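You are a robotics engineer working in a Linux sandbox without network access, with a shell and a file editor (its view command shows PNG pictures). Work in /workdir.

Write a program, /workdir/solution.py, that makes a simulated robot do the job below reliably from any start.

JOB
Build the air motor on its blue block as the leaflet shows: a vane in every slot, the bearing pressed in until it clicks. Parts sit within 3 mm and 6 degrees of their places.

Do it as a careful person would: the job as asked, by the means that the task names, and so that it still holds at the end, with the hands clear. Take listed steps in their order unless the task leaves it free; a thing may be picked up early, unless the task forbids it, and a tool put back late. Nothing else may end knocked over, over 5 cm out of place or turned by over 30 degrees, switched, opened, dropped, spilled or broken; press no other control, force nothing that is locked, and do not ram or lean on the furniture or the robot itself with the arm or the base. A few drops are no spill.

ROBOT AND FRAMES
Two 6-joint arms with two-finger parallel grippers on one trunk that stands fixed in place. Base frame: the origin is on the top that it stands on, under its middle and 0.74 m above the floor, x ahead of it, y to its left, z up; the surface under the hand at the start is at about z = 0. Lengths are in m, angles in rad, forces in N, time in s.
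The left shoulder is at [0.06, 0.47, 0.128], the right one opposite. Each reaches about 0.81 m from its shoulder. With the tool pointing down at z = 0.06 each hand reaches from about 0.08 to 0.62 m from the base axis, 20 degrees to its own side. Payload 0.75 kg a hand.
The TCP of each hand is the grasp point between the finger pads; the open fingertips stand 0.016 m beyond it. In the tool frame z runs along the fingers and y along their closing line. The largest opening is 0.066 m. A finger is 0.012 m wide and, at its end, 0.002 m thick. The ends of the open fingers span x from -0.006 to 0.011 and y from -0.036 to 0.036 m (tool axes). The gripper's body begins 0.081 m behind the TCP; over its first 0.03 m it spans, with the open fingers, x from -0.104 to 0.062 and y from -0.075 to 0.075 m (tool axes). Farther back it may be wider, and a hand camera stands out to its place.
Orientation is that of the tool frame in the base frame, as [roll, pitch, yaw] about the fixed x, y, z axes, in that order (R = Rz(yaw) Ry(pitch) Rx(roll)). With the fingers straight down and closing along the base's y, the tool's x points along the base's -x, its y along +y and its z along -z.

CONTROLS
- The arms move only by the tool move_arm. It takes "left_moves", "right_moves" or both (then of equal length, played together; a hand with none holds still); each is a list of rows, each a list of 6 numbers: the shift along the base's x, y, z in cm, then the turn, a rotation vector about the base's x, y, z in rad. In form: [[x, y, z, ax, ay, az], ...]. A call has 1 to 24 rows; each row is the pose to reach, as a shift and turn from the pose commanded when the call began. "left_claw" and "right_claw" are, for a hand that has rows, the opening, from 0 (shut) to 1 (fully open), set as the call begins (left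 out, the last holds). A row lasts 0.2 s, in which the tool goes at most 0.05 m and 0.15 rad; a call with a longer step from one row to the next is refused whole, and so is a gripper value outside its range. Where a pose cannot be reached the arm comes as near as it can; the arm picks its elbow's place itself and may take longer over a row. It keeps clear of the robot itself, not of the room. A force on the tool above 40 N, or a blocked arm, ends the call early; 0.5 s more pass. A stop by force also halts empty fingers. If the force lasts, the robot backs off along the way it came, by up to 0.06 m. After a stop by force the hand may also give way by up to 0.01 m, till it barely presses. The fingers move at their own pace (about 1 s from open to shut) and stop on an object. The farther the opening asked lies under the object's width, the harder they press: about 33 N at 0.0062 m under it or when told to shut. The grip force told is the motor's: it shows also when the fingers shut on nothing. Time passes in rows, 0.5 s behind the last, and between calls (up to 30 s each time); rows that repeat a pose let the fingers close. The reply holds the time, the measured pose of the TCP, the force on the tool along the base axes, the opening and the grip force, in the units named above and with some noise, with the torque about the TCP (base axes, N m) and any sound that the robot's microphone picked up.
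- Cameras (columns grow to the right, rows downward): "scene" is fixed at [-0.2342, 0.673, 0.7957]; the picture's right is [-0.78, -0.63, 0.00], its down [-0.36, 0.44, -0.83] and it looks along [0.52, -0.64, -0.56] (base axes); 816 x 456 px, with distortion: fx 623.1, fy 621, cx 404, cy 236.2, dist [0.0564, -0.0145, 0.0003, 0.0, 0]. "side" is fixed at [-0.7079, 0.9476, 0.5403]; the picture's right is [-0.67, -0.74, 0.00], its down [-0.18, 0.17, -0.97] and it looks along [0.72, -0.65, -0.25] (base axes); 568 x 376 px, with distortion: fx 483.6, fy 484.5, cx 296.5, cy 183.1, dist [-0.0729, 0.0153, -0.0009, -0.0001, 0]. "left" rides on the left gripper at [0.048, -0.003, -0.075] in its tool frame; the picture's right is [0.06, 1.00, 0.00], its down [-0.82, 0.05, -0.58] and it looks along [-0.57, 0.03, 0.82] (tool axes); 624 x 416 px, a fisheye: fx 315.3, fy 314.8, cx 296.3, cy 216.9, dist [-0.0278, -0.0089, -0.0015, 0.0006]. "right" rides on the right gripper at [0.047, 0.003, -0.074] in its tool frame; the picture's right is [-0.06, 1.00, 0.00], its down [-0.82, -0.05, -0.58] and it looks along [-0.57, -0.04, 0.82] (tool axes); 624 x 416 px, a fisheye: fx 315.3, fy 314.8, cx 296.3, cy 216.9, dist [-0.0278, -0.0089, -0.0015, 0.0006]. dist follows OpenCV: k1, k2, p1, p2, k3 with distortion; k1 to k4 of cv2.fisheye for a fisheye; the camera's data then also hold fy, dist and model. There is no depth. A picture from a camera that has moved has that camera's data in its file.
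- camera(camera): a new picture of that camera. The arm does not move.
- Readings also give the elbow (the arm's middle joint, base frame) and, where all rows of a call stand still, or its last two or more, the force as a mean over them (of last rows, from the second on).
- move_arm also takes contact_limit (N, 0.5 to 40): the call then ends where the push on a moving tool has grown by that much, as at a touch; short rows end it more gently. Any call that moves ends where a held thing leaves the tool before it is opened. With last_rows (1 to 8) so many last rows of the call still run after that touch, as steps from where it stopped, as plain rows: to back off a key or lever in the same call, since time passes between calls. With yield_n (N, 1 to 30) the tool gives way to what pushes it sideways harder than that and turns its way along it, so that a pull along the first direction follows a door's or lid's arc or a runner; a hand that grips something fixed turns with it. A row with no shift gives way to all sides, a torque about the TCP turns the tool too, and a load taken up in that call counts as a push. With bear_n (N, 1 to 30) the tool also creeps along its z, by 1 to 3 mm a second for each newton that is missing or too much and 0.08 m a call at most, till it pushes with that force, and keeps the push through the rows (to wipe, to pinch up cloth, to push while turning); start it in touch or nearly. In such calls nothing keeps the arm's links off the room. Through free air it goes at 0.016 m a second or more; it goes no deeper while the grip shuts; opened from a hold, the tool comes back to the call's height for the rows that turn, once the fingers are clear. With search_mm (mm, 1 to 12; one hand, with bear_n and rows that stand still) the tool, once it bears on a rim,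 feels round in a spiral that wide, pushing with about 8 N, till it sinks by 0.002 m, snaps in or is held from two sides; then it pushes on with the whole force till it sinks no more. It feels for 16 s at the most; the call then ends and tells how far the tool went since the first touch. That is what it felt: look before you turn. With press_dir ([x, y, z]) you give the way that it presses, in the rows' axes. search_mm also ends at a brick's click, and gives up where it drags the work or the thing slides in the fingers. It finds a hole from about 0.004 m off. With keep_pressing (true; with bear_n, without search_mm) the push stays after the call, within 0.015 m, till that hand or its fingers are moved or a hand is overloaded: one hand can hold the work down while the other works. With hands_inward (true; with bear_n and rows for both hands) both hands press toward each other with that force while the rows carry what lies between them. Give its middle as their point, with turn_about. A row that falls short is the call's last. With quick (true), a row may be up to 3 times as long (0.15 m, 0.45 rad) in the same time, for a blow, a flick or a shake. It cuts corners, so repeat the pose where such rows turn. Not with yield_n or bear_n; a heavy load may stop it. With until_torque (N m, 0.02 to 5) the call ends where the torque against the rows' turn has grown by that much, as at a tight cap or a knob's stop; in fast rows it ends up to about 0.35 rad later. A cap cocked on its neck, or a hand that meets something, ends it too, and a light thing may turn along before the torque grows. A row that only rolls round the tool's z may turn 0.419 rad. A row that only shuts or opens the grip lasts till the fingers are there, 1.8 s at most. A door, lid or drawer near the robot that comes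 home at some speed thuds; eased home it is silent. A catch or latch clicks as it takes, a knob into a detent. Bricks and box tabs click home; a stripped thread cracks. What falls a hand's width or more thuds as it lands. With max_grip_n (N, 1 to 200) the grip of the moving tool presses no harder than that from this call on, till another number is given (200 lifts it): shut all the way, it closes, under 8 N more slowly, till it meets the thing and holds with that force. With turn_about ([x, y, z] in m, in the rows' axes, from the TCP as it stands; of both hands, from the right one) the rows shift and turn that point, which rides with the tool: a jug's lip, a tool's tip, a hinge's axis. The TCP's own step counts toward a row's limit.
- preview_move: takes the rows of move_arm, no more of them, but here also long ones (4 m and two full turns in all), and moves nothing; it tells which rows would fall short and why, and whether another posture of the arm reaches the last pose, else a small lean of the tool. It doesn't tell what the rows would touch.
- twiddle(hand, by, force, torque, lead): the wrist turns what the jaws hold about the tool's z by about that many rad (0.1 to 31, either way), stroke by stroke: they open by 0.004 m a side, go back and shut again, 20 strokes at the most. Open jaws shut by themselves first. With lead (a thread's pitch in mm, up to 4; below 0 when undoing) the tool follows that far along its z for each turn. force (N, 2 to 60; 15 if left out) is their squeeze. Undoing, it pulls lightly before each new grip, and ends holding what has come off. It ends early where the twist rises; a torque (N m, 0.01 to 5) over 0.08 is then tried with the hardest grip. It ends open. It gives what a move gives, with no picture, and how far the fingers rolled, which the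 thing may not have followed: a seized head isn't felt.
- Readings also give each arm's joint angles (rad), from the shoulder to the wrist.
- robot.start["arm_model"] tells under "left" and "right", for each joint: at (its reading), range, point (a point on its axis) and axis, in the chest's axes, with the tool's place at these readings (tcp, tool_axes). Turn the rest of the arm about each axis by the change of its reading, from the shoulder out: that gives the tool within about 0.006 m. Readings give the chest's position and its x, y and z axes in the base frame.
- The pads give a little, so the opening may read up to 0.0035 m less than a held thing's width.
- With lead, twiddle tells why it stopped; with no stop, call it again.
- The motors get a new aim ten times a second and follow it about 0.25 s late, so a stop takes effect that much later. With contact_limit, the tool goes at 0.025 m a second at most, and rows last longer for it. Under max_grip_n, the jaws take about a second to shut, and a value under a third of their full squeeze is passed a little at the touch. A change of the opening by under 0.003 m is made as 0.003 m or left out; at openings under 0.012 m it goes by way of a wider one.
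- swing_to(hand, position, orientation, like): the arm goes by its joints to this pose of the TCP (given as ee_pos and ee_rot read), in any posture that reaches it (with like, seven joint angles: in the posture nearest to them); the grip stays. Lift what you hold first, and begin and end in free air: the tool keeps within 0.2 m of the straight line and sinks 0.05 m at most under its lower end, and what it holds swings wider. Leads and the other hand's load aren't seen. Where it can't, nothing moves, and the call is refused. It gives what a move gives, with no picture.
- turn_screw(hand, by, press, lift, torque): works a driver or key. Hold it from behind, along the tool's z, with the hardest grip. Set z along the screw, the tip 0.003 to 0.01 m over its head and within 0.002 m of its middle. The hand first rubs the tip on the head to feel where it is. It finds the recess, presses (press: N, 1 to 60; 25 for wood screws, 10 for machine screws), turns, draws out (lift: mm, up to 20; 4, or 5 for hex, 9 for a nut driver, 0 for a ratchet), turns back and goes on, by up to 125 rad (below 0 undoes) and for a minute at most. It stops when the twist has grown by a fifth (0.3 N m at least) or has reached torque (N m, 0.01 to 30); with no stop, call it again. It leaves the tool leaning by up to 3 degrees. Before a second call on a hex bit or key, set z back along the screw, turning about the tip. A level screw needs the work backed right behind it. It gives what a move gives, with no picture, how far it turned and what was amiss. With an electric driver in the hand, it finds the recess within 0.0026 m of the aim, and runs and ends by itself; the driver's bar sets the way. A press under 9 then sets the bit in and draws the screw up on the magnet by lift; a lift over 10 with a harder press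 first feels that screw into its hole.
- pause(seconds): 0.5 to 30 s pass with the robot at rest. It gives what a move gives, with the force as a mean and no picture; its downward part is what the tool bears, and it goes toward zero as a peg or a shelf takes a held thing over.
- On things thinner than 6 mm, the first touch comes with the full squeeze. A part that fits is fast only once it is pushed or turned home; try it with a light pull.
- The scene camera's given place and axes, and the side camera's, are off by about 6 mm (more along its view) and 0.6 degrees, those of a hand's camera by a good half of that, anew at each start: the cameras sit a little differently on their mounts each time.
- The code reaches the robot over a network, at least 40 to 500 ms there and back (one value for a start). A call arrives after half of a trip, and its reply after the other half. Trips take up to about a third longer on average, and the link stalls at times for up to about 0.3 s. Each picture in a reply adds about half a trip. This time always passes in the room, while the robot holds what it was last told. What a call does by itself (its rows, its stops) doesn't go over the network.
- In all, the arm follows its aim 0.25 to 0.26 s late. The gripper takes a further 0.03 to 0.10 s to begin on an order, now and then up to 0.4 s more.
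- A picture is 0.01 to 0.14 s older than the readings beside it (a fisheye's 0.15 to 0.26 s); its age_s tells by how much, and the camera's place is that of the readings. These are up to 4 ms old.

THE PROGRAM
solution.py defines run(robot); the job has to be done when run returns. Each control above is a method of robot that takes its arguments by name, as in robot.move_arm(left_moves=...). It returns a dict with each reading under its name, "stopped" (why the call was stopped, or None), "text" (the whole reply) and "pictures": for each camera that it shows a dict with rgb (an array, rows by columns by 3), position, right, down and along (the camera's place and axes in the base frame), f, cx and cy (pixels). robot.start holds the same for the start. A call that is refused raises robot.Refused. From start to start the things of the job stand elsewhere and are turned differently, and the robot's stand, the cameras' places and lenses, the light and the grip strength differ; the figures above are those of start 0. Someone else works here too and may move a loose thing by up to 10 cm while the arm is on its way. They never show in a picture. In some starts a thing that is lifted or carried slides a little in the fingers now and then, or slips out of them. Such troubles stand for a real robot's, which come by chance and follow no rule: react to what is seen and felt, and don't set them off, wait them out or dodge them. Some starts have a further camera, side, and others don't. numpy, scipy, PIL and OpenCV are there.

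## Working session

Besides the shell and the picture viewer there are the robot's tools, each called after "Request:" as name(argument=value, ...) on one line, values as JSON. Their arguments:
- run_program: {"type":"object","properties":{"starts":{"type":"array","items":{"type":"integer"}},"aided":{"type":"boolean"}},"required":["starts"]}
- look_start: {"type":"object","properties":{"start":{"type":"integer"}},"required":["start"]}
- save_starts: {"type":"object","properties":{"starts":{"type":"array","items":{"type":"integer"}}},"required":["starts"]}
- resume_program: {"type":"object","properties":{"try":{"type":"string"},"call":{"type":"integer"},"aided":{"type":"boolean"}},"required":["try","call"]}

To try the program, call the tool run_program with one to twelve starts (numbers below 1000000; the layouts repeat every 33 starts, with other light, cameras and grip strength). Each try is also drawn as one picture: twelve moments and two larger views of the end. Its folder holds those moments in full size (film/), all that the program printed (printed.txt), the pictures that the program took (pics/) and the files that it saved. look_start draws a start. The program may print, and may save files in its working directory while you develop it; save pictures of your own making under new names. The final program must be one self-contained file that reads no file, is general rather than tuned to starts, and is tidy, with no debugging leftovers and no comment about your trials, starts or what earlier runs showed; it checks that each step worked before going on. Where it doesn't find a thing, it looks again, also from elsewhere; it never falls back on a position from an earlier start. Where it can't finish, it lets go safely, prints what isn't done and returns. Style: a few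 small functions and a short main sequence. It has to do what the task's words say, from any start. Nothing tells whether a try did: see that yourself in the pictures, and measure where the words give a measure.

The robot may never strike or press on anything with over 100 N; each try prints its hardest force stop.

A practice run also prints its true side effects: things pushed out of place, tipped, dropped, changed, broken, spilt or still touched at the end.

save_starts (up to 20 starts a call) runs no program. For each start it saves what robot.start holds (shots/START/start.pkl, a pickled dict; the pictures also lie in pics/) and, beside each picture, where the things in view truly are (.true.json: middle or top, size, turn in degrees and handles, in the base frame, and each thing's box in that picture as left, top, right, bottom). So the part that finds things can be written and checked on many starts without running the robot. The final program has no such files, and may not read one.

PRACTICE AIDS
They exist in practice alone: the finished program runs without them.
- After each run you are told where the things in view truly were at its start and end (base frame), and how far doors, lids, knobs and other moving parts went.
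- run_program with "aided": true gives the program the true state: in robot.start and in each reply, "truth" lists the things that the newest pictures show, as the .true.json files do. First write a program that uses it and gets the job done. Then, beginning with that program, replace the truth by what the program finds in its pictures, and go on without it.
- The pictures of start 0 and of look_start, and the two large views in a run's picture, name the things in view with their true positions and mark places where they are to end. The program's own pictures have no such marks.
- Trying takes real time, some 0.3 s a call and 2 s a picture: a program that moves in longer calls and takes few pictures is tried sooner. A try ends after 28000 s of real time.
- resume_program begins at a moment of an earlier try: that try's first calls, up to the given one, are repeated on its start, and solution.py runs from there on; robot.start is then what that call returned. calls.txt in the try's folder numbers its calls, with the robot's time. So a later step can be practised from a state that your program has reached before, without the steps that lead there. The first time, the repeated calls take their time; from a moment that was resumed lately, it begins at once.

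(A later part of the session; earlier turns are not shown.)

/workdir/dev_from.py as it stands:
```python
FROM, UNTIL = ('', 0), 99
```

```bash
cd /workdir && wc -l src/*.py && cat build.sh from.sh sm.sh lg.sh
```

```text
  115 src/a_geometry.py
  127 src/b_pictures.py
  267 src/c_outlines.py
  285 src/d_arm.py
  242 src/e_finding.py
  590 src/f_steps.py
 1626 total
#!/bin/bash
# build.sh [dev files...]: concatenates src/ (+ dev files) into solution.py; with no dev files, lines ending in #D are left out
cd /workdir
if [ $# -eq 0 ]; then cat src/*.py | grep -v '#D$' > solution.py; else cat src/*.py "$@" > solution.py; fi
python -c "import ast;ast.parse(open('solution.py').read())"
#!/bin/bash
# from.sh RUN STEP [UNTIL]: dev build that resumes from checkpoint sSTEP of RUN ('' 0 = from the beginning)
cd /workdir; echo "FROM, UNTIL = ('$1', $2), ${3:-99}" > dev_from.py; ./build.sh dev_hooks.py dev_from.py
if [ -n "$1" ]; then ls -d runs/$1*; grep -h "CHECKPOINT s$2 " runs/$1*/log.txt | sed 's/.*CHECK/CHECK/'; fi
#!/bin/bash
# sm.sh RUN: one-screen summary of each start
cd /workdir; for d in runs/$1*; do echo -n "== ${d#runs/}: "; ./lg.sh ${d#runs/} 'xxxx' ${2:-220} | grep -E 'STEP|TROUBLE|AGAIN|MOVED|STOPPED|SOUND|END|ENOUGH|Error| wide|Stopped' | sed -E 's/STEP ([a-z]+_)?([a-z]{3}).*/\2/; s/^STOPPED.*held thing.*/SLIP/; s/^STOPPED.*/STOPPED/; s/.* wide.*/w/; s/Stopped.*/Stopped/; s/TROUBLE [a-z_]+ (the )?/!/; s/SOUND heard: //; s/ cam .* cpu [0-9]+//' | tr -d "'" | tr '\n' ';' ; echo; done
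#!/bin/bash
# lg.sh RUN[_startN] [grep -v pattern] [width]: short log
f=$(ls -d /workdir/runs/$1* | tail -1)/log.txt
[ -d /workdir/runs/$1 ] && f=/workdir/runs/$1/log.txt
sed -E 's/(\[[0-9]+ c[0-9]+\])+(\[[0-9]+ c[0-9]+\])/\2/; s/ +/ /g; s/\[ /[/g; s/, /,/g; s/\. / /g; s/\.\]/]/g; s/ \]/]/g' $f | grep -Ev "${2:-^ down|^ width}" | cut -c1-${3:-190}
```

```bash
cd /workdir && cat src/f_steps.py
```

```text
# ---------------------------------------------------------------- planning

def strain(arm, T, obstacles, openings=(0, OPEN)):
    """How awkward it is to work at a hand pose and above it; infinite without reach or room."""
    postures = np.array([arm.readings_for(up(height) @ T) for height in (0, 0.035, 0.07)])
    play = np.minimum(postures - LOWEST, HIGHEST - postures)
    if not np.all(play > 0.04):
        return np.inf
    room = min(arm.clearance(q, obstacles, openings) for q in postures[::2])
    headroom = arm.clearance(arm.above(postures[1], CRUISING), obstacles)
    stretch, twist, lean = np.maximum(1.3 - postures[:, 2], 0), postures[0, [3, 5]], np.pi - tilt_of(T)
    cost = np.mean(0.6 / play) + 2 * stretch @ stretch + 0.05 * twist @ twist + 1.25 * lean ** 2
    cost += sum(np.abs(q - postures[0]).max() < 0.12 for q in arm.mishaps)
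    return np.inf if room < 0.001 else cost + 0.002 / room + 0.002 / max(headroom, 0.001)


def seat_strain(arm, part, seat, grip, obstacles):
    """The strain of setting a part on a seat.

    A seat or pin hole off the motor's axis is best looked at from outside. The cylinder's hole belongs nearly between
    the fingers, where a push on it cannot swing the cylinder.
    """
    outward, T = (seat @ (PIN_HOME if part.mark else np.eye(4)) - arm.bench.block.pose)[:2, 3], seat @ grip
    best = 0.008 if part is arm.bench.cylinder else np.linalg.norm(outward)
    askew = abs(outward @ T[:2, 0] - best) * (np.linalg.norm(outward) < 0.03)
    return strain(arm, T, obstacles, (part.width, part.width + 0.012)) + 50 * askew


def stood_up(T, angle):
    """The pose of a rotor that lay at T and is raised by an angle, with its short end just over the table."""
    T = T @ up(0.034) @ pose(turn=(0, -angle, 0)) @ up(-0.034)
    return up(0.001 - apply(T, [(0.02, 0, 0.0123), (0.005, 0, 0)])[:, 2].min()) @ T


def ways(bench, part, start, seats):
    """The ways (cost, arm, grip, seat's number) to move a part from the start to one of the seats."""
    obstacles, slender = bench.obstacles(part), 0 < part.width < 0.005
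    starts, leans, yaws = [start], np.arange(0.15 if slender else -0.3, 0.91, 0.15), part.sides
    if part.lying:
        starts, leans, yaws = [stood_up(start, k * np.pi / 4) for k in range(3)], np.arange(-1.1, 1.11, 0.1), (0, np.pi)
    for arm, lean, yaw in product(bench.arms, leans, yaws):
        grip = up(part.hold + 0.003 * abs(lean)) @ pointing_down(yaw, lean) @ inverse(TIPS)
        cost = max(strain(arm, T @ grip, obstacles, (part.width, part.opening)) for T in starts)
        for k, seat in enumerate(seats if cost < np.inf else []):
            yield cost + seat_strain(arm, part, seat, grip, obstacles), arm, grip, k


def least_cost(bench, part, start, seat):
    return min(map(first, ways(bench, part, start, [seat])), default=np.inf)


def plan(bench, part, seats):
    """The arm and the grip with which a part is moved most easily."""
    for cost, arm, grip, _ in sorted(ways(bench, part, part.pose, seats), key=first):
        if cost < np.inf and arm.admits(part.pose @ grip):
            print('plan', part.name, arm.side, round(cost, 2), 'lean', round(np.pi - tilt_of(grip), 2), arm.readings_for(part.pose @ grip), arm.readings_for(seats[_] @ grip))  #D
            return arm, grip
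    raise OutOfReach(f'the {part.name} is out of reach')


def free_spot(part, arm, like):
    """A pose on the table with room for a part, in easy reach of an arm and turned towards it like the given pose."""
    spots = np.array(list(product(np.arange(0.1, 0.5, 0.01), np.arange(-0.4, 0.41, 0.01))))
    costs = 5 * np.maximum(0.075 - KDTree(arm.bench.obstacles(part)[:, :2]).query(spots)[0], 0)
    for shoulder in (arm.shoulder, arm.bench.nearest(part.pose[:3, 3]).shoulder):
        costs += (np.linalg.norm(spots - shoulder[:2], axis=1) - 0.36) ** 2
    best = spots[np.argmin(costs)]
    return flat(*best, yaw_of(like) + bearing_of(best - arm.shoulder[:2]) - bearing_of(like[:3, 3] - arm.shoulder))


# ---------------------------------------------------------------- keeping things in sight

SLIDES = ((0, 0), (0.006, 0), (0.012, 0), (0, 0.15), (0, -0.15), (0, 0.33), (0, -0.33))


def miss(now, wanted):
    """Sideways and upward distance, tilt and turn between two poses of a thing."""
    d = inverse(wanted) @ now
    return np.array([*d[:3, 3], tilt_of(d), yaw_of(d)])


def slid(part, turns=(0,)):
    """The poses that a held part may have slid, swung or turned to."""
    return [part.shifted([0, 0, 0, 0, swing, 0]) @ flat(0, 0, turn, -slide) for slide, swing in SLIDES for turn in turns]


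def look_around(arm, picture, things):
    """Measures things that may stand a little off their place."""
    base, former, fits = things[0], things[0].at, []
    for thing in things:
        thing.doubt(3 if thing is base else 0 if thing.found or thing.held else 1)
    for x, y in product(range(-15, 16, 5), repeat=2):
        base.at = flat(x * MM, y * MM, 0) @ former
        arm.fit(picture, things, WIDE[2:])
        fits.append((sum(thing.fitting for thing in things) - np.hypot(x, y), base.at))
    base.at = max(fits, key=first)[1]
    return arm.look(picture, things, WIDE[2:])


def track(arm, things):
    """Measures things that are about where they were; allows for more if they do not fit."""
    picture = arm.picture()
    for part in arm.bench.carried:
        if not arm.holds(part):
            raise Trouble(f'the {part.name} has slipped from the fingers')
    standing = [thing for thing in things if not thing.held]
    for thing in standing:
        thing.doubt(0.2)
    if not (arm.look(picture, things, NEAR) or look_around(arm, picture, things)):
        print('lost sight', [(t.name, t.seen, t.fitting) for t in things])  #D
        raise Trouble('the ' + ' and the '.join(thing.name for thing in standing if not thing.found) + ' cannot be seen')
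    return picture


def measure_held(arm, things, turns=(0,)):
    """Measures how the last of the things sits in the fingers."""
    part, picture = things[-1], track(arm, things)
    if part.mark:
        turn_anew(picture, part)
        arm.look(picture, things, NEAR)
    best_guess(arm, picture, things, slid(part, turns), part.share + 0.08, WIDE[1:])
    if not part.found:
        raise Trouble(f'the {part.name} cannot be seen in the fingers')


def check_held(arm, picture, things):
    """Makes sure that the last of the things still sits in the fingers as it was measured."""
    part, seat, before = things[-1], things[-1].at, snapshot(arm, *things)
    best_guess(arm, picture, things, slid(part), part.share + 0.3, WIDE[1:])
    steady = part.found and np.all(np.abs(miss(part.at, seat)) < [0.0005, 0.0005, 0.0005, 0.02, 0.02])
    recall(before)
    if not steady:
        raise Slid(f'the {part.name} has slid in the fingers')


def side_views(arm, T, thing):
    """Hand poses at the height and turn of T from which the camera sees a thing's top past the fingers, the easier first."""
    top, eye = apply(thing.pose, [0, 0, thing.height]), arm.eye_at(T, arm.errors)[:3, 3]
    rays = [T[:3, :3] @ [-0.21, side, 1] for side in (0.4, -0.4)]
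    views = [pose(top - eye - ray * (top - eye)[2] / ray[2]) @ T for ray in rays]
    strains = [strain(arm, view, arm.bench.obstacles()) for view in views]
    return [views[k] for k in np.argsort(strains) if strains[k] < np.inf] or [T]


# ---------------------------------------------------------------- handling

PIN_HOME = pose((0, 0.0247, 0.0153))
NUDGES = np.array([(0, 0), (0, 0), (0.7, 0), (-0.7, 0), (0, 0.6), (0, -0.6), (1.4, 0), (-1.4, 0)])


def settle(arm, things, wanted, point, tolerance):
    """Looks and comes down anew till the hand is at wanted(); the tolerance holds for a frame that rides with it."""
    for k in range(8):
        picture = track(arm, things)
        if things[-1].held:
            check_held(arm, picture, things)
        off = miss(arm.pose @ point(), wanted() @ point())
        print(' settle', things[-1].name, np.round(off * 1e3, 1), [(t.seen, t.fitting) for t in things])  #D
        if np.all(np.abs(off) < np.array(tolerance) * MM * (1 + 0.05 * k ** 2 + 0.1 * k)):
            return
        arm.learn(np.clip(1 / (k + 0.15), 0.3, 1))
        arm.approach(wanted())
    raise Trouble('the hand does not settle')


def reach_for(arm, part, grip):
    """Brings the open fingers down round a part."""
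    things = [thing for thing in (part.parent, None if part.lying else part) if thing]
    things = arm.bench.stack if part in arm.bench.stack else things
    clear = part.height - apply(grip, TIPS[:3, 3])[2] + 0.01
    arm.grip(part.opening)
    arm.travel(up(clear + 0.012) @ part.pose @ grip)
    settle(arm, things, lambda: up(clear) @ part.pose @ grip, lambda: inverse(grip) @ up(part.hold), (1, 1, 3, 20, 20))
    for height in (0.006, 0):
        arm.learn(GENTLY)
        arm.straight(up(height) @ part.pose @ grip)
    track(arm, things)
    print(' round', miss(arm.pose @ inverse(grip) @ up(part.hold), part.pose @ up(part.hold)) * 1e3, [(t.seen, t.fitting) for t in things])  #D


def grasp(arm, part, grip):
    reach_for(arm, part, grip)
    arm.grip(0)
    print(' width', arm.opening, arm.reply[arm.side + '_grip_force'])  #D
    if not arm.holds(part):
        raise Trouble(f'the fingers missed the {part.name}')


def take_hold(bench, part, goal):
    """Grips a thing so that it can be moved to the goal without lifting it; returns the arm and the grip."""
    arm, grip = plan(bench, part, [goal])
    grasp(arm, part, grip)
    return arm, inverse(part.pose) @ arm.pose


def stand_up(arm, part):
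    """Raises a lying rotor by its shaft while the table bears its other end."""
    start = part.pose
    for angles in np.linspace(0, np.pi / 2, 20).reshape(4, 5):
        arm.learn(GENTLY)
        arm.follow([arm.readings_for(stood_up(start, angle) @ inverse(part.at)) for angle in angles])
        print(' stand', miss(part.pose, stood_up(start, angles[-1])) * 1e3, arm.reply[arm.side + '_ft_force'], arm.opening, held_truth(part))  #D


def pick(arm, part, grip):
    """Lifts a part out; the closing fingers draw it to their middle."""
    grasp(arm, part, grip)
    lying, off = part.lying, inverse(TIPS) @ inverse(arm.pose) @ part.pose @ grip @ TIPS
    seat = TIPS @ pose(off[:3, 3] * [1, 0, 1], turn_of(off) * [0, 1, part.name != 'vane' and not lying]) @ inverse(grip @ TIPS)
    part.put(arm, seat, SLIDING * [0.5, 0.5, 0.2, 0.5, 0.3, 0.5])
    if lying:
        stand_up(arm, part)
    arm.rise(0.075 if part in arm.bench.stack else 0.04)
    arm.bench.stack = [thing for thing in arm.bench.stack if thing is not part]
    measure_held(arm, [part], SLOTS / 6 if lying else (0,))
    print(' held', part.seen, part.fitting, miss(part.at, seat) * 1e3, held_truth(part))  #D


def peek(arm, part, place):
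    """From beside the motor, measures how the part sits in the fingers; for a part with a pin hole, also how the pin leans."""
    bench = arm.bench
    if part is bench.cylinder:
        bench.pin.put(bench.block, bench.pin.at, STANDING)
    for view in side_views(arm, place @ inverse(part.at), bench.pin if part.mark else bench.stack[-1])[:2 if part.mark else 1]:
        arm.travel(view)
        part.doubt(0.2)
        before = part.at  #D
        measure_held(arm, bench.stack + [part])
        print(' peek', part.name, part.seen, part.fitting, miss(part.at, before) * 1e3, held_truth(part), (bench.pin.seen, bench.pin.fitting, apply(bench.pin.at, [0, 0, .068]) * 1e3) if part.mark else '')  #D
    part.put(arm, part.at, np.zeros(6))


def lower(arm, things, place, stops, enough):
    """Lowers the last of the things from stop to stop, taking aim at each; fails if it is held up or swings too early."""
    part, free = things[-1], arm.push
    for height in [*stops, stops[-1], stops[-1]]:
        arm.learn(GENTLY)
        arm.straight(place(height) @ inverse(part.at), 0.002)
        track(arm, things)
        short = miss(part.pose, place(height))[2]
        print(' lower', part.name, round(height * 1e3, 1), np.round(miss(part.pose, place(height)) * 1e3, 1), np.round(arm.push - free, 1), [(t.seen, t.fitting) for t in things], held_truth(part))  #D
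        held_up = arm.push - free > 6 and short > 0.001 or not part.found and height > 0.002
        if held_up or height == stops[-1] and height + short < enough:
            break
    return height + short < enough


def along_pin(pin, level):
    """The lean for a part whose bottom is at a level: the pin's own till its hole has caught the pin, then less and less."""
    top, foot = apply(pin.at, [0, 0, pin.height]), apply(PIN_HOME, [0, 0, 0.012])
    share = np.clip((level - top[2] + 0.016) / 0.009, 0, 1)
    return pose(foot, share * np.cross([0, 0, 1], top - foot) / (top - foot)[2]) @ pose(-foot)


def insert(arm, part, parent, home, stops, tolerance):
    """Takes aim at the first stop and lowers the part through the others; draws back and aims anew where it sticks."""
    bench, stops = arm.bench, np.array(stops) * MM
    stack_top = max(thing.pose[2, 3] + thing.height for thing in bench.stack)
    things = [thing for thing in bench.stack if not (part.mark and thing is bench.pin)] + [part]

    def place(height):
        lean = along_pin(bench.pin, home[2, 3] + height) if part.mark else np.eye(4)
        return pose([*(nudge @ arm.pose[:2, :2].T * MM), 0]) @ parent.pose @ lean @ up(height) @ home

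    for nudge in NUDGES:
        peek(arm, part, place(max(stops[0] + 0.02, stack_top + 0.02 - (parent.pose @ home)[2, 3])))
        arm.travel(place(stops[0] + 0.01) @ inverse(part.at))
        with suppress(Slid):
            settle(arm, things, lambda: place(stops[0]) @ inverse(part.at), lambda: part.at, tolerance)
            if lower(arm, things, place, stops[1:], max(stops[-1], 0) + tolerance[2] * MM):
                return
        print(' AGAIN')  #D
        arm.rise(stops[0] + 0.015 - miss(part.pose, place(0))[2])
    raise Trouble(f'the {part.name} does not go in')


def push_home(arm, things, goal, most):
    """Pushes the hand straight down till it stalls at goal(), with up to most newtons; tells the height it got to."""
    lag, load, height = arm.lag, 0, (arm.pose - goal())[2, 3]
    for _ in range(28):
        arm.learn(0.6)
        arm.straight(up(height - 0.0012) @ goal(), 0.002, load=load)
        track(arm, things)
        before, height = height, (arm.pose - goal())[2, 3]
        print(' push', load, (apply(arm.pose, TIPS[:3, 3]) - apply(goal(), TIPS[:3, 3])) * 1e3, turn_of(arm.pose @ inverse(goal())) * 1e3, arm.reply[arm.side + '_ft_force'], np.round((arm.lag - lag) * 1e3), [m for m in in_motor() if 'pin' in m])  #D
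        load += 2.5 * (before - height < 0.0007)
        if load > most or height < -0.003 or height < 0.001 and before - height < 0.0006 and load > 7:
            break
    arm.lag = lag
    for _ in range(2):
        arm.straight(up(height) @ goal())
        track(arm, things)
        arm.learn(0.6)
        print(' eased', (apply(arm.pose, TIPS[:3, 3]) - apply(goal(), TIPS[:3, 3])) * 1e3, turn_of(arm.pose @ inverse(goal())) * 1e3, arm.reply[arm.side + '_ft_force'], [m for m in in_motor() if 'pin' in m])  #D
    return height


def let_go(arm, part):
    arm.grip(part.width + 0.012)
    arm.rise(0.045)
    arm.grip(OPEN)


def set_down(arm, part, spot):
    arm.travel(up(0.02) @ spot @ inverse(part.at))
    for height in (0.01, 0.003, -0.002, -0.002):
        arm.learn(GENTLY)
        arm.straight(up(height) @ spot @ inverse(part.at), 0.002)
        print(' down', miss(part.pose, spot) * 1e3, arm.push, held_truth(part))  #D
    let_go(arm, part.put(None, spot, LYING))


def relay(bench, part, seat):
    """Moves a part to a free spot first, if it can be set on its seat much more easily from there."""
    spots = [free_spot(part, arm, seat) for arm in bench.arms]
    costs = [0.2 * least_cost(bench, part, part.pose, spot) + least_cost(bench, part, spot, seat) for spot in spots]
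    print(' relay', part.name, np.array(costs), round(least_cost(bench, part, part.pose, seat), 2), spots[np.argmin(costs)][:2, 3])  #D
    if min(costs) + 0.7 < least_cost(bench, part, part.pose, seat):
        arm, grip = plan(bench, part, [spots[np.argmin(costs)]])
        pick(arm, part, grip)
        set_down(arm, part, spots[np.argmin(costs)])
        locate(bench, part)


def draw_out(bench, thing):
    """Slides a thing that stands too close to the robot a little towards the block, past its neighbours."""
    others = KDTree(bench.obstacles(thing)[:, :2])
    shifts = [pose(apply(spin(way), [0.03, 0, 0])) for way in ALL_ROUND]
    goal = min(shifts, key=lambda shift: np.linalg.norm((shift @ thing.pose - bench.block.pose)[:2, 3])
               - 20 * min(others.query(apply(shift, thing.points)[:, :2])[0].min(), 0.012)) @ thing.pose
    arm, grip = take_hold(bench, thing, goal)
    bench.movable.remove(thing)
    arm.straight(up(0.002) @ goal @ grip)
    let_go(arm, thing.put(None, goal, LYING))
    locate(bench, thing)


def fetch(bench, part, seats):
    if part.mark:
        relay(bench, part, seats[0])
    try:
        arm, grip = plan(bench, part, seats)
    except OutOfReach:
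        if part.base not in bench.movable:
            raise
        draw_out(bench, part.base)
        arm, grip = plan(bench, part, seats)
    pick(arm, part, grip)


def install(bench, part, parent, homes, stops, tolerance):
    """Moves a part to the handiest of its homes on the parent; returns the arm and the grip that still hold it."""
    locate(bench, bench.block if part.held else part.base)
    seats = [up(max(stops[-1], 0) * MM) @ parent.pose @ home for home in homes]
    if not part.held:
        fetch(bench, part, seats)
    arm, obstacles = part.parent, bench.obstacles()
    home = homes[np.argmin([seat_strain(arm, part, seat, inverse(part.at), obstacles) for seat in seats])]
    insert(arm, part, parent, home, stops, tolerance)
    grip = inverse(part.at)
    part.put(parent, home, LYING * [0.6, 0.6, 5, 1, 1, 1])
    return arm, grip


def confirm(arm, part, proud=0.0):
    """Lets go of a part and checks from two sides that it has stayed where it was set; it may stand a little proud."""
    let_go(arm, part)
    spread = min(proud or 0.002, 0.003)
    home, part.at = part.at, part.at @ up(spread / 2)
    part.cov[2, 2] += spread ** 2
    if part not in arm.bench.stack:
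        arm.bench.stack.append(part)
    track(arm, arm.bench.stack)
    arm.travel(side_views(arm, arm.pose, part)[0])
    track(arm, arm.bench.stack)
    print(' placed', part.name, miss(part.at, home) * 1e3, [(t.seen, t.fitting) for t in arm.bench.stack], in_motor())  #D
    if np.any(np.abs(miss(part.at, home)) > [0.0025, 0.0025, 0.002 + proud, 0.09, 0.09]):
        raise Trouble(f'the {part.name} does not sit in its place')
    if not proud:
        part.at = up(home[2, 3] - part.at[2, 3]) @ part.at


# ---------------------------------------------------------------- the rotor's slots

def turn_rotor(bench, angle):
    """Turns the rotor by its shaft through about the angle, to where the pin stands between two slots."""
    rotor = bench.rotor
    angle -= wrap(yaw_of(rotor.at) + angle, SIXTH)
    arm, grip = take_hold(bench, rotor, rotor.pose @ spin(angle))
    arm.learn(GENTLY)
    arm.follow([arm.readings_for(rotor.pose @ spin(turn) @ grip) for turn in np.linspace(0, angle, 9)])
    print(' turned', round(angle, 2), miss(arm.pose @ inverse(grip), rotor.pose @ spin(angle)) * 1e3, arm.reply[arm.side + '_ft_force'])  #D
    rotor.put(bench.block, rotor.at @ spin(angle), LYING * [0.6, 0.6, 5, 1, 1, 4])
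    let_go(arm, rotor)
    track(arm, bench.stack)
    print(' rotor yaw', round(np.degrees(wrap(yaw_of(rotor.at), SIXTH)), 1), in_motor())  #D


def vane_ends(arm):
    """View by view, how far from the rotor's axis the brown of a vane reaches in each slot; zero if there is none."""
    rotor, radii = arm.bench.rotor, np.arange(0.014, 0.026, 0.0004)
    for yaw in (None, 0.9, -0.9):
        if yaw is None or look_at(arm, apply(rotor.pose, [0, 0, 0.056]), 0.09, yaw):
            picture = track(arm, arm.bench.stack)
            lines = [apply(inverse(picture.eye) @ rotor.pose @ flat(0, 0, slot, 0.0545), np.outer(radii, [1, 0, 0])) for slot in SLOTS]
            brown = picture.sample(picture.rgb, picture.pixels(np.array(lines))) @ [1, -1.2, 0]
            print(' ends', np.max(radii * (brown > max(9, 0.5 * brown.max())), 1) * 1e3 - 5.5, brown.max().round(), in_motor()[-1])  #D
            yield np.max(radii * (brown > max(9, 0.5 * brown.max())), 1)


def bring_slot_round(bench, vane, homes):
    """Turns the rotor till one of the free homes is about as handy for the vane as any."""
    for _ in range(3):
        seats = [up(0.032) @ bench.rotor.pose @ home for home in VANE_HOMES]
        costs = np.full(len(seats), np.inf)
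        for cost, _, _, k in ways(bench, vane, vane.pose, seats):
            costs[k] = min(costs[k], cost)
        print(' slot costs', costs, homes)  #D
        if not costs[homes].min() > costs.min() + 2.5:
            return
        turn_rotor(bench, SIXTH * np.sign(min(wrap((np.argmin(costs) // 2 - np.array(homes) // 2) * SIXTH), key=abs)))


# ---------------------------------------------------------------- the steps of the leaflet

VANE_HOMES = [spin(slot) @ flat(0.0137, 0, half, 0.011) for slot in SLOTS for half in (0, np.pi)]


def set_pin(bench):
    """Starts the pin in its tight hole, as far as the grip on it allows; one that stands askew is taken anew."""
    pin, block = bench.pin, bench.block
    if pin.parent is block:
        arm, grip = take_hold(bench, pin, pin.pose)
    else:
        arm, grip = install(bench, pin, block, [PIN_HOME @ spin(yaw) for yaw in ALL_ROUND[::2]], (20, 12.4), (0.5, 0.5, 2.8, 20, 100))
    home = PIN_HOME @ spin(yaw_of(pin.at))
    height = push_home(arm, [block], lambda: block.pose @ home @ grip, 10)
    if height > 0.013:
        pin.put(arm, inverse(grip), SLIDING)
        raise Trouble('the pin does not enter its hole')
    pin.put(block, up(max(height, 0)) @ home, STANDING)
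    confirm(arm, pin, max(0.008 - height, 0.0005))


def set_cylinder(bench):
    top = (bench.pin.at[2, 3] + bench.pin.height - 0.031) / MM
    stops = (*(top + np.array([6.5, -2, -7, -11, -16, -24])), 22, 9, 2, -3)
    arm, _ = install(bench, bench.cylinder, bench.block, [up(0.031)], stops, (0.4, 0.4, 2, 15, 10))
    bench.pin.put(bench.block, up(bench.pin.at[2, 3] - PIN_HOME[2, 3]) @ PIN_HOME, STANDING / 4)
    confirm(arm, bench.cylinder)


def press_pin(bench):
    """Pushes the pin to the bottom of its hole with the shut fingertips, now that the cylinder guides it."""
    pin = bench.pin
    pin.width, pin.hold, pin.opening = 0, pin.height + 0.004, 0
    locate(bench, bench.block)
    arm, grip = plan(bench, pin, [pin.pose])
    lowest = TIPS[:3, 3] + [np.clip(0.001 - 0.015 * grip[2, 0], -0.0045, 0.0045), 0, 0.004]
    grip = pose([0, 0, pin.height] - apply(grip, lowest)) @ grip
    for tolerance in (0.0012, 0.0018, 0.0025):
        reach_for(arm, pin, grip)
        height = push_home(arm, [bench.block, bench.cylinder], lambda: bench.block.pose @ PIN_HOME @ grip, 30)
        arm.rise(0.045)
        print(' pressed pin', height, in_motor())  #D
        if abs(height + 0.0004) < tolerance:
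            pin.put(bench.block, PIN_HOME, STANDING / 4)
            return arm.grip(OPEN)
    raise Trouble('the pin does not go home')


def set_rotor(bench):
    rotor = bench.rotor
    homes = [flat(0, 0, yaw, 0.0203) for yaw in (ALL_ROUND if rotor.lying or rotor.held else SLOTS)]
    arm, _ = install(bench, rotor, bench.block, homes, (60, 49, 40, 28, 16, 9, 2, -3), (1, 1, 6, 20, 20))
    confirm(arm, rotor)


def square_rotor(bench):
    """Turns the rotor so that the pin stands between two slots."""
    if abs(wrap(yaw_of(bench.rotor.at), SIXTH)) > 0.06:
        locate(bench, bench.block)
        turn_rotor(bench, 0)


def set_vane(bench):
    vane = next(vane for vane in bench.vanes if vane.parent is not bench.rotor)
    taken = [other.at for other in bench.vanes if other.parent is bench.rotor]
    free = [k for k, home in enumerate(VANE_HOMES) if all(np.linalg.norm((at - home)[:2, 3]) > 0.008 for at in taken)]
    if not vane.held:
        bring_slot_round(bench, vane, free)
    arm, grip = install(bench, vane, bench.rotor, [VANE_HOMES[k] for k in free], (49, 41, 33), (0.7, 0.45, 3, 20, 20))
    arm.learn(GENTLY)
    arm.straight(bench.rotor.pose @ flat(*(-0.07 * vane.at[:2, 3]), 0, 0.031) @ vane.at @ grip)
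    let_go(arm, vane)
    if not any(ends[round(bearing_of(vane.at[:3, 3]) / SIXTH)] for ends in vane_ends(arm)):
        vane.put(None, None, LYING)
        raise Trouble('a vane has missed its slot')


def check_vanes(bench):
    """Looks for a vane in every slot; one that has crept far out is turned to where the wall pushes it back."""
    locate(bench, bench.block)
    views = np.array(list(vane_ends(bench.nearest(bench.block.pose[:3, 3]))))
    if not views.any(0).all():
        raise Trouble('a slot is empty')
    ends, yaw = np.where(views > 0, views, 1).min(0), yaw_of(bench.rotor.at)
    to_pin = wrap(np.pi / 2 - yaw - SLOTS[np.argmax(ends)])
    for _ in range(int(abs(to_pin) / SIXTH) if ends.max() > 0.0225 else 0):
        turn_rotor(bench, np.sign(to_pin) * SIXTH)
    square_rotor(bench)


def set_plate(bench):
    stops = (32, 23, 16, 11, 7, 3, -3)
    arm, _ = install(bench, bench.plate, bench.block, [up(0.0753)], stops, (0.7, 0.7, 2.5, 15, 10))
    confirm(arm, bench.plate)


def set_bearing(bench):
    homes = [flat(0, 0, yaw, 0.085) for yaw in ALL_ROUND[::2]]
    arm, _ = install(bench, bench.bearing, bench.block, homes, (22, 13, 7, 3), (0.6, 0.6, 3, 20, 100))
    confirm(arm, bench.bearing, 0.004)


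def press_bearing(bench):
    """Presses the bearing down with the fingertips astride the shaft, harder each time, till it snaps in."""
    rotor = bench.rotor
    rotor.hold, rotor.opening = 0.081, 0.019
    locate(bench, bench.block)
    arm, grip = plan(bench, rotor, [rotor.pose])
    reach_for(arm, rotor, grip)
    for force in (6, 12, 18, 24, 30):
        arm.send([arm.command] * 10, bear_n=force, press_dir=[0, 0, -1])
        print(' press', force, miss(arm.pose @ inverse(grip), rotor.pose) * 1e3, arm.reply[arm.side + '_ft_force'], arm.reply.get('heard'))  #D
        if re.search('snap|click', str(arm.reply.get('heard'))):
            return let_go(arm, rotor)
    raise Trouble('the bearing does not click')


# ---------------------------------------------------------------- the job

STEPS = (overview, get_bearings, find_parts, set_pin, set_cylinder, press_pin, set_rotor, square_rotor, *[set_vane] * 6,
         check_vanes, set_plate, set_bearing, press_bearing)
MISHAPS = (Trouble, ValueError, cv2.error)


def back_off(bench):
    """After a mishap, lifts the hands clear; what has slipped out is to be sought below the hand."""
    for part in bench.carried:
        if not part.parent.holds(part):
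            part.put(None, flat(*part.pose[:2, 3], 0), LYING)
    for arm in bench.arms:
        if not bench.carried:
            arm.grip(arm.opening + 0.012)
        if arm.pose[2, 3] < 0.15:
            arm.mishaps.append(arm.joints)
            with suppress(Trouble):
                arm.rise(0.07)
        if not bench.carried:
            arm.grip(OPEN)


def attempt(bench, step):
    for tries_left in (3, 2, 1, 0):
        try:
            return step(bench)
        except MISHAPS as trouble:  #D
            print('TROUBLE', step.__name__, trouble); film(bench)  #D
            back_off(bench)  #D
            if not tries_left or DEV.get('fragile'): raise  #D
        except MISHAPS:
            back_off(bench)
            if not tries_left:
                raise


def run(robot):
    bench = Bench(robot)
    for done, step in enumerate(STEPS):
        try:
            attempt(bench, step)
        except MISHAPS as trouble:
            print(f'Stopped, as {trouble}. Not done:', ', '.join(step.__name__.replace('_', ' ') for step in STEPS[done:]))
            break
    for part in bench.carried:
        with suppress(Trouble):
            set_down(part.parent, part, free_spot(part, part.parent, part.pose))
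    for arm in bench.arms:
        arm.park()
```

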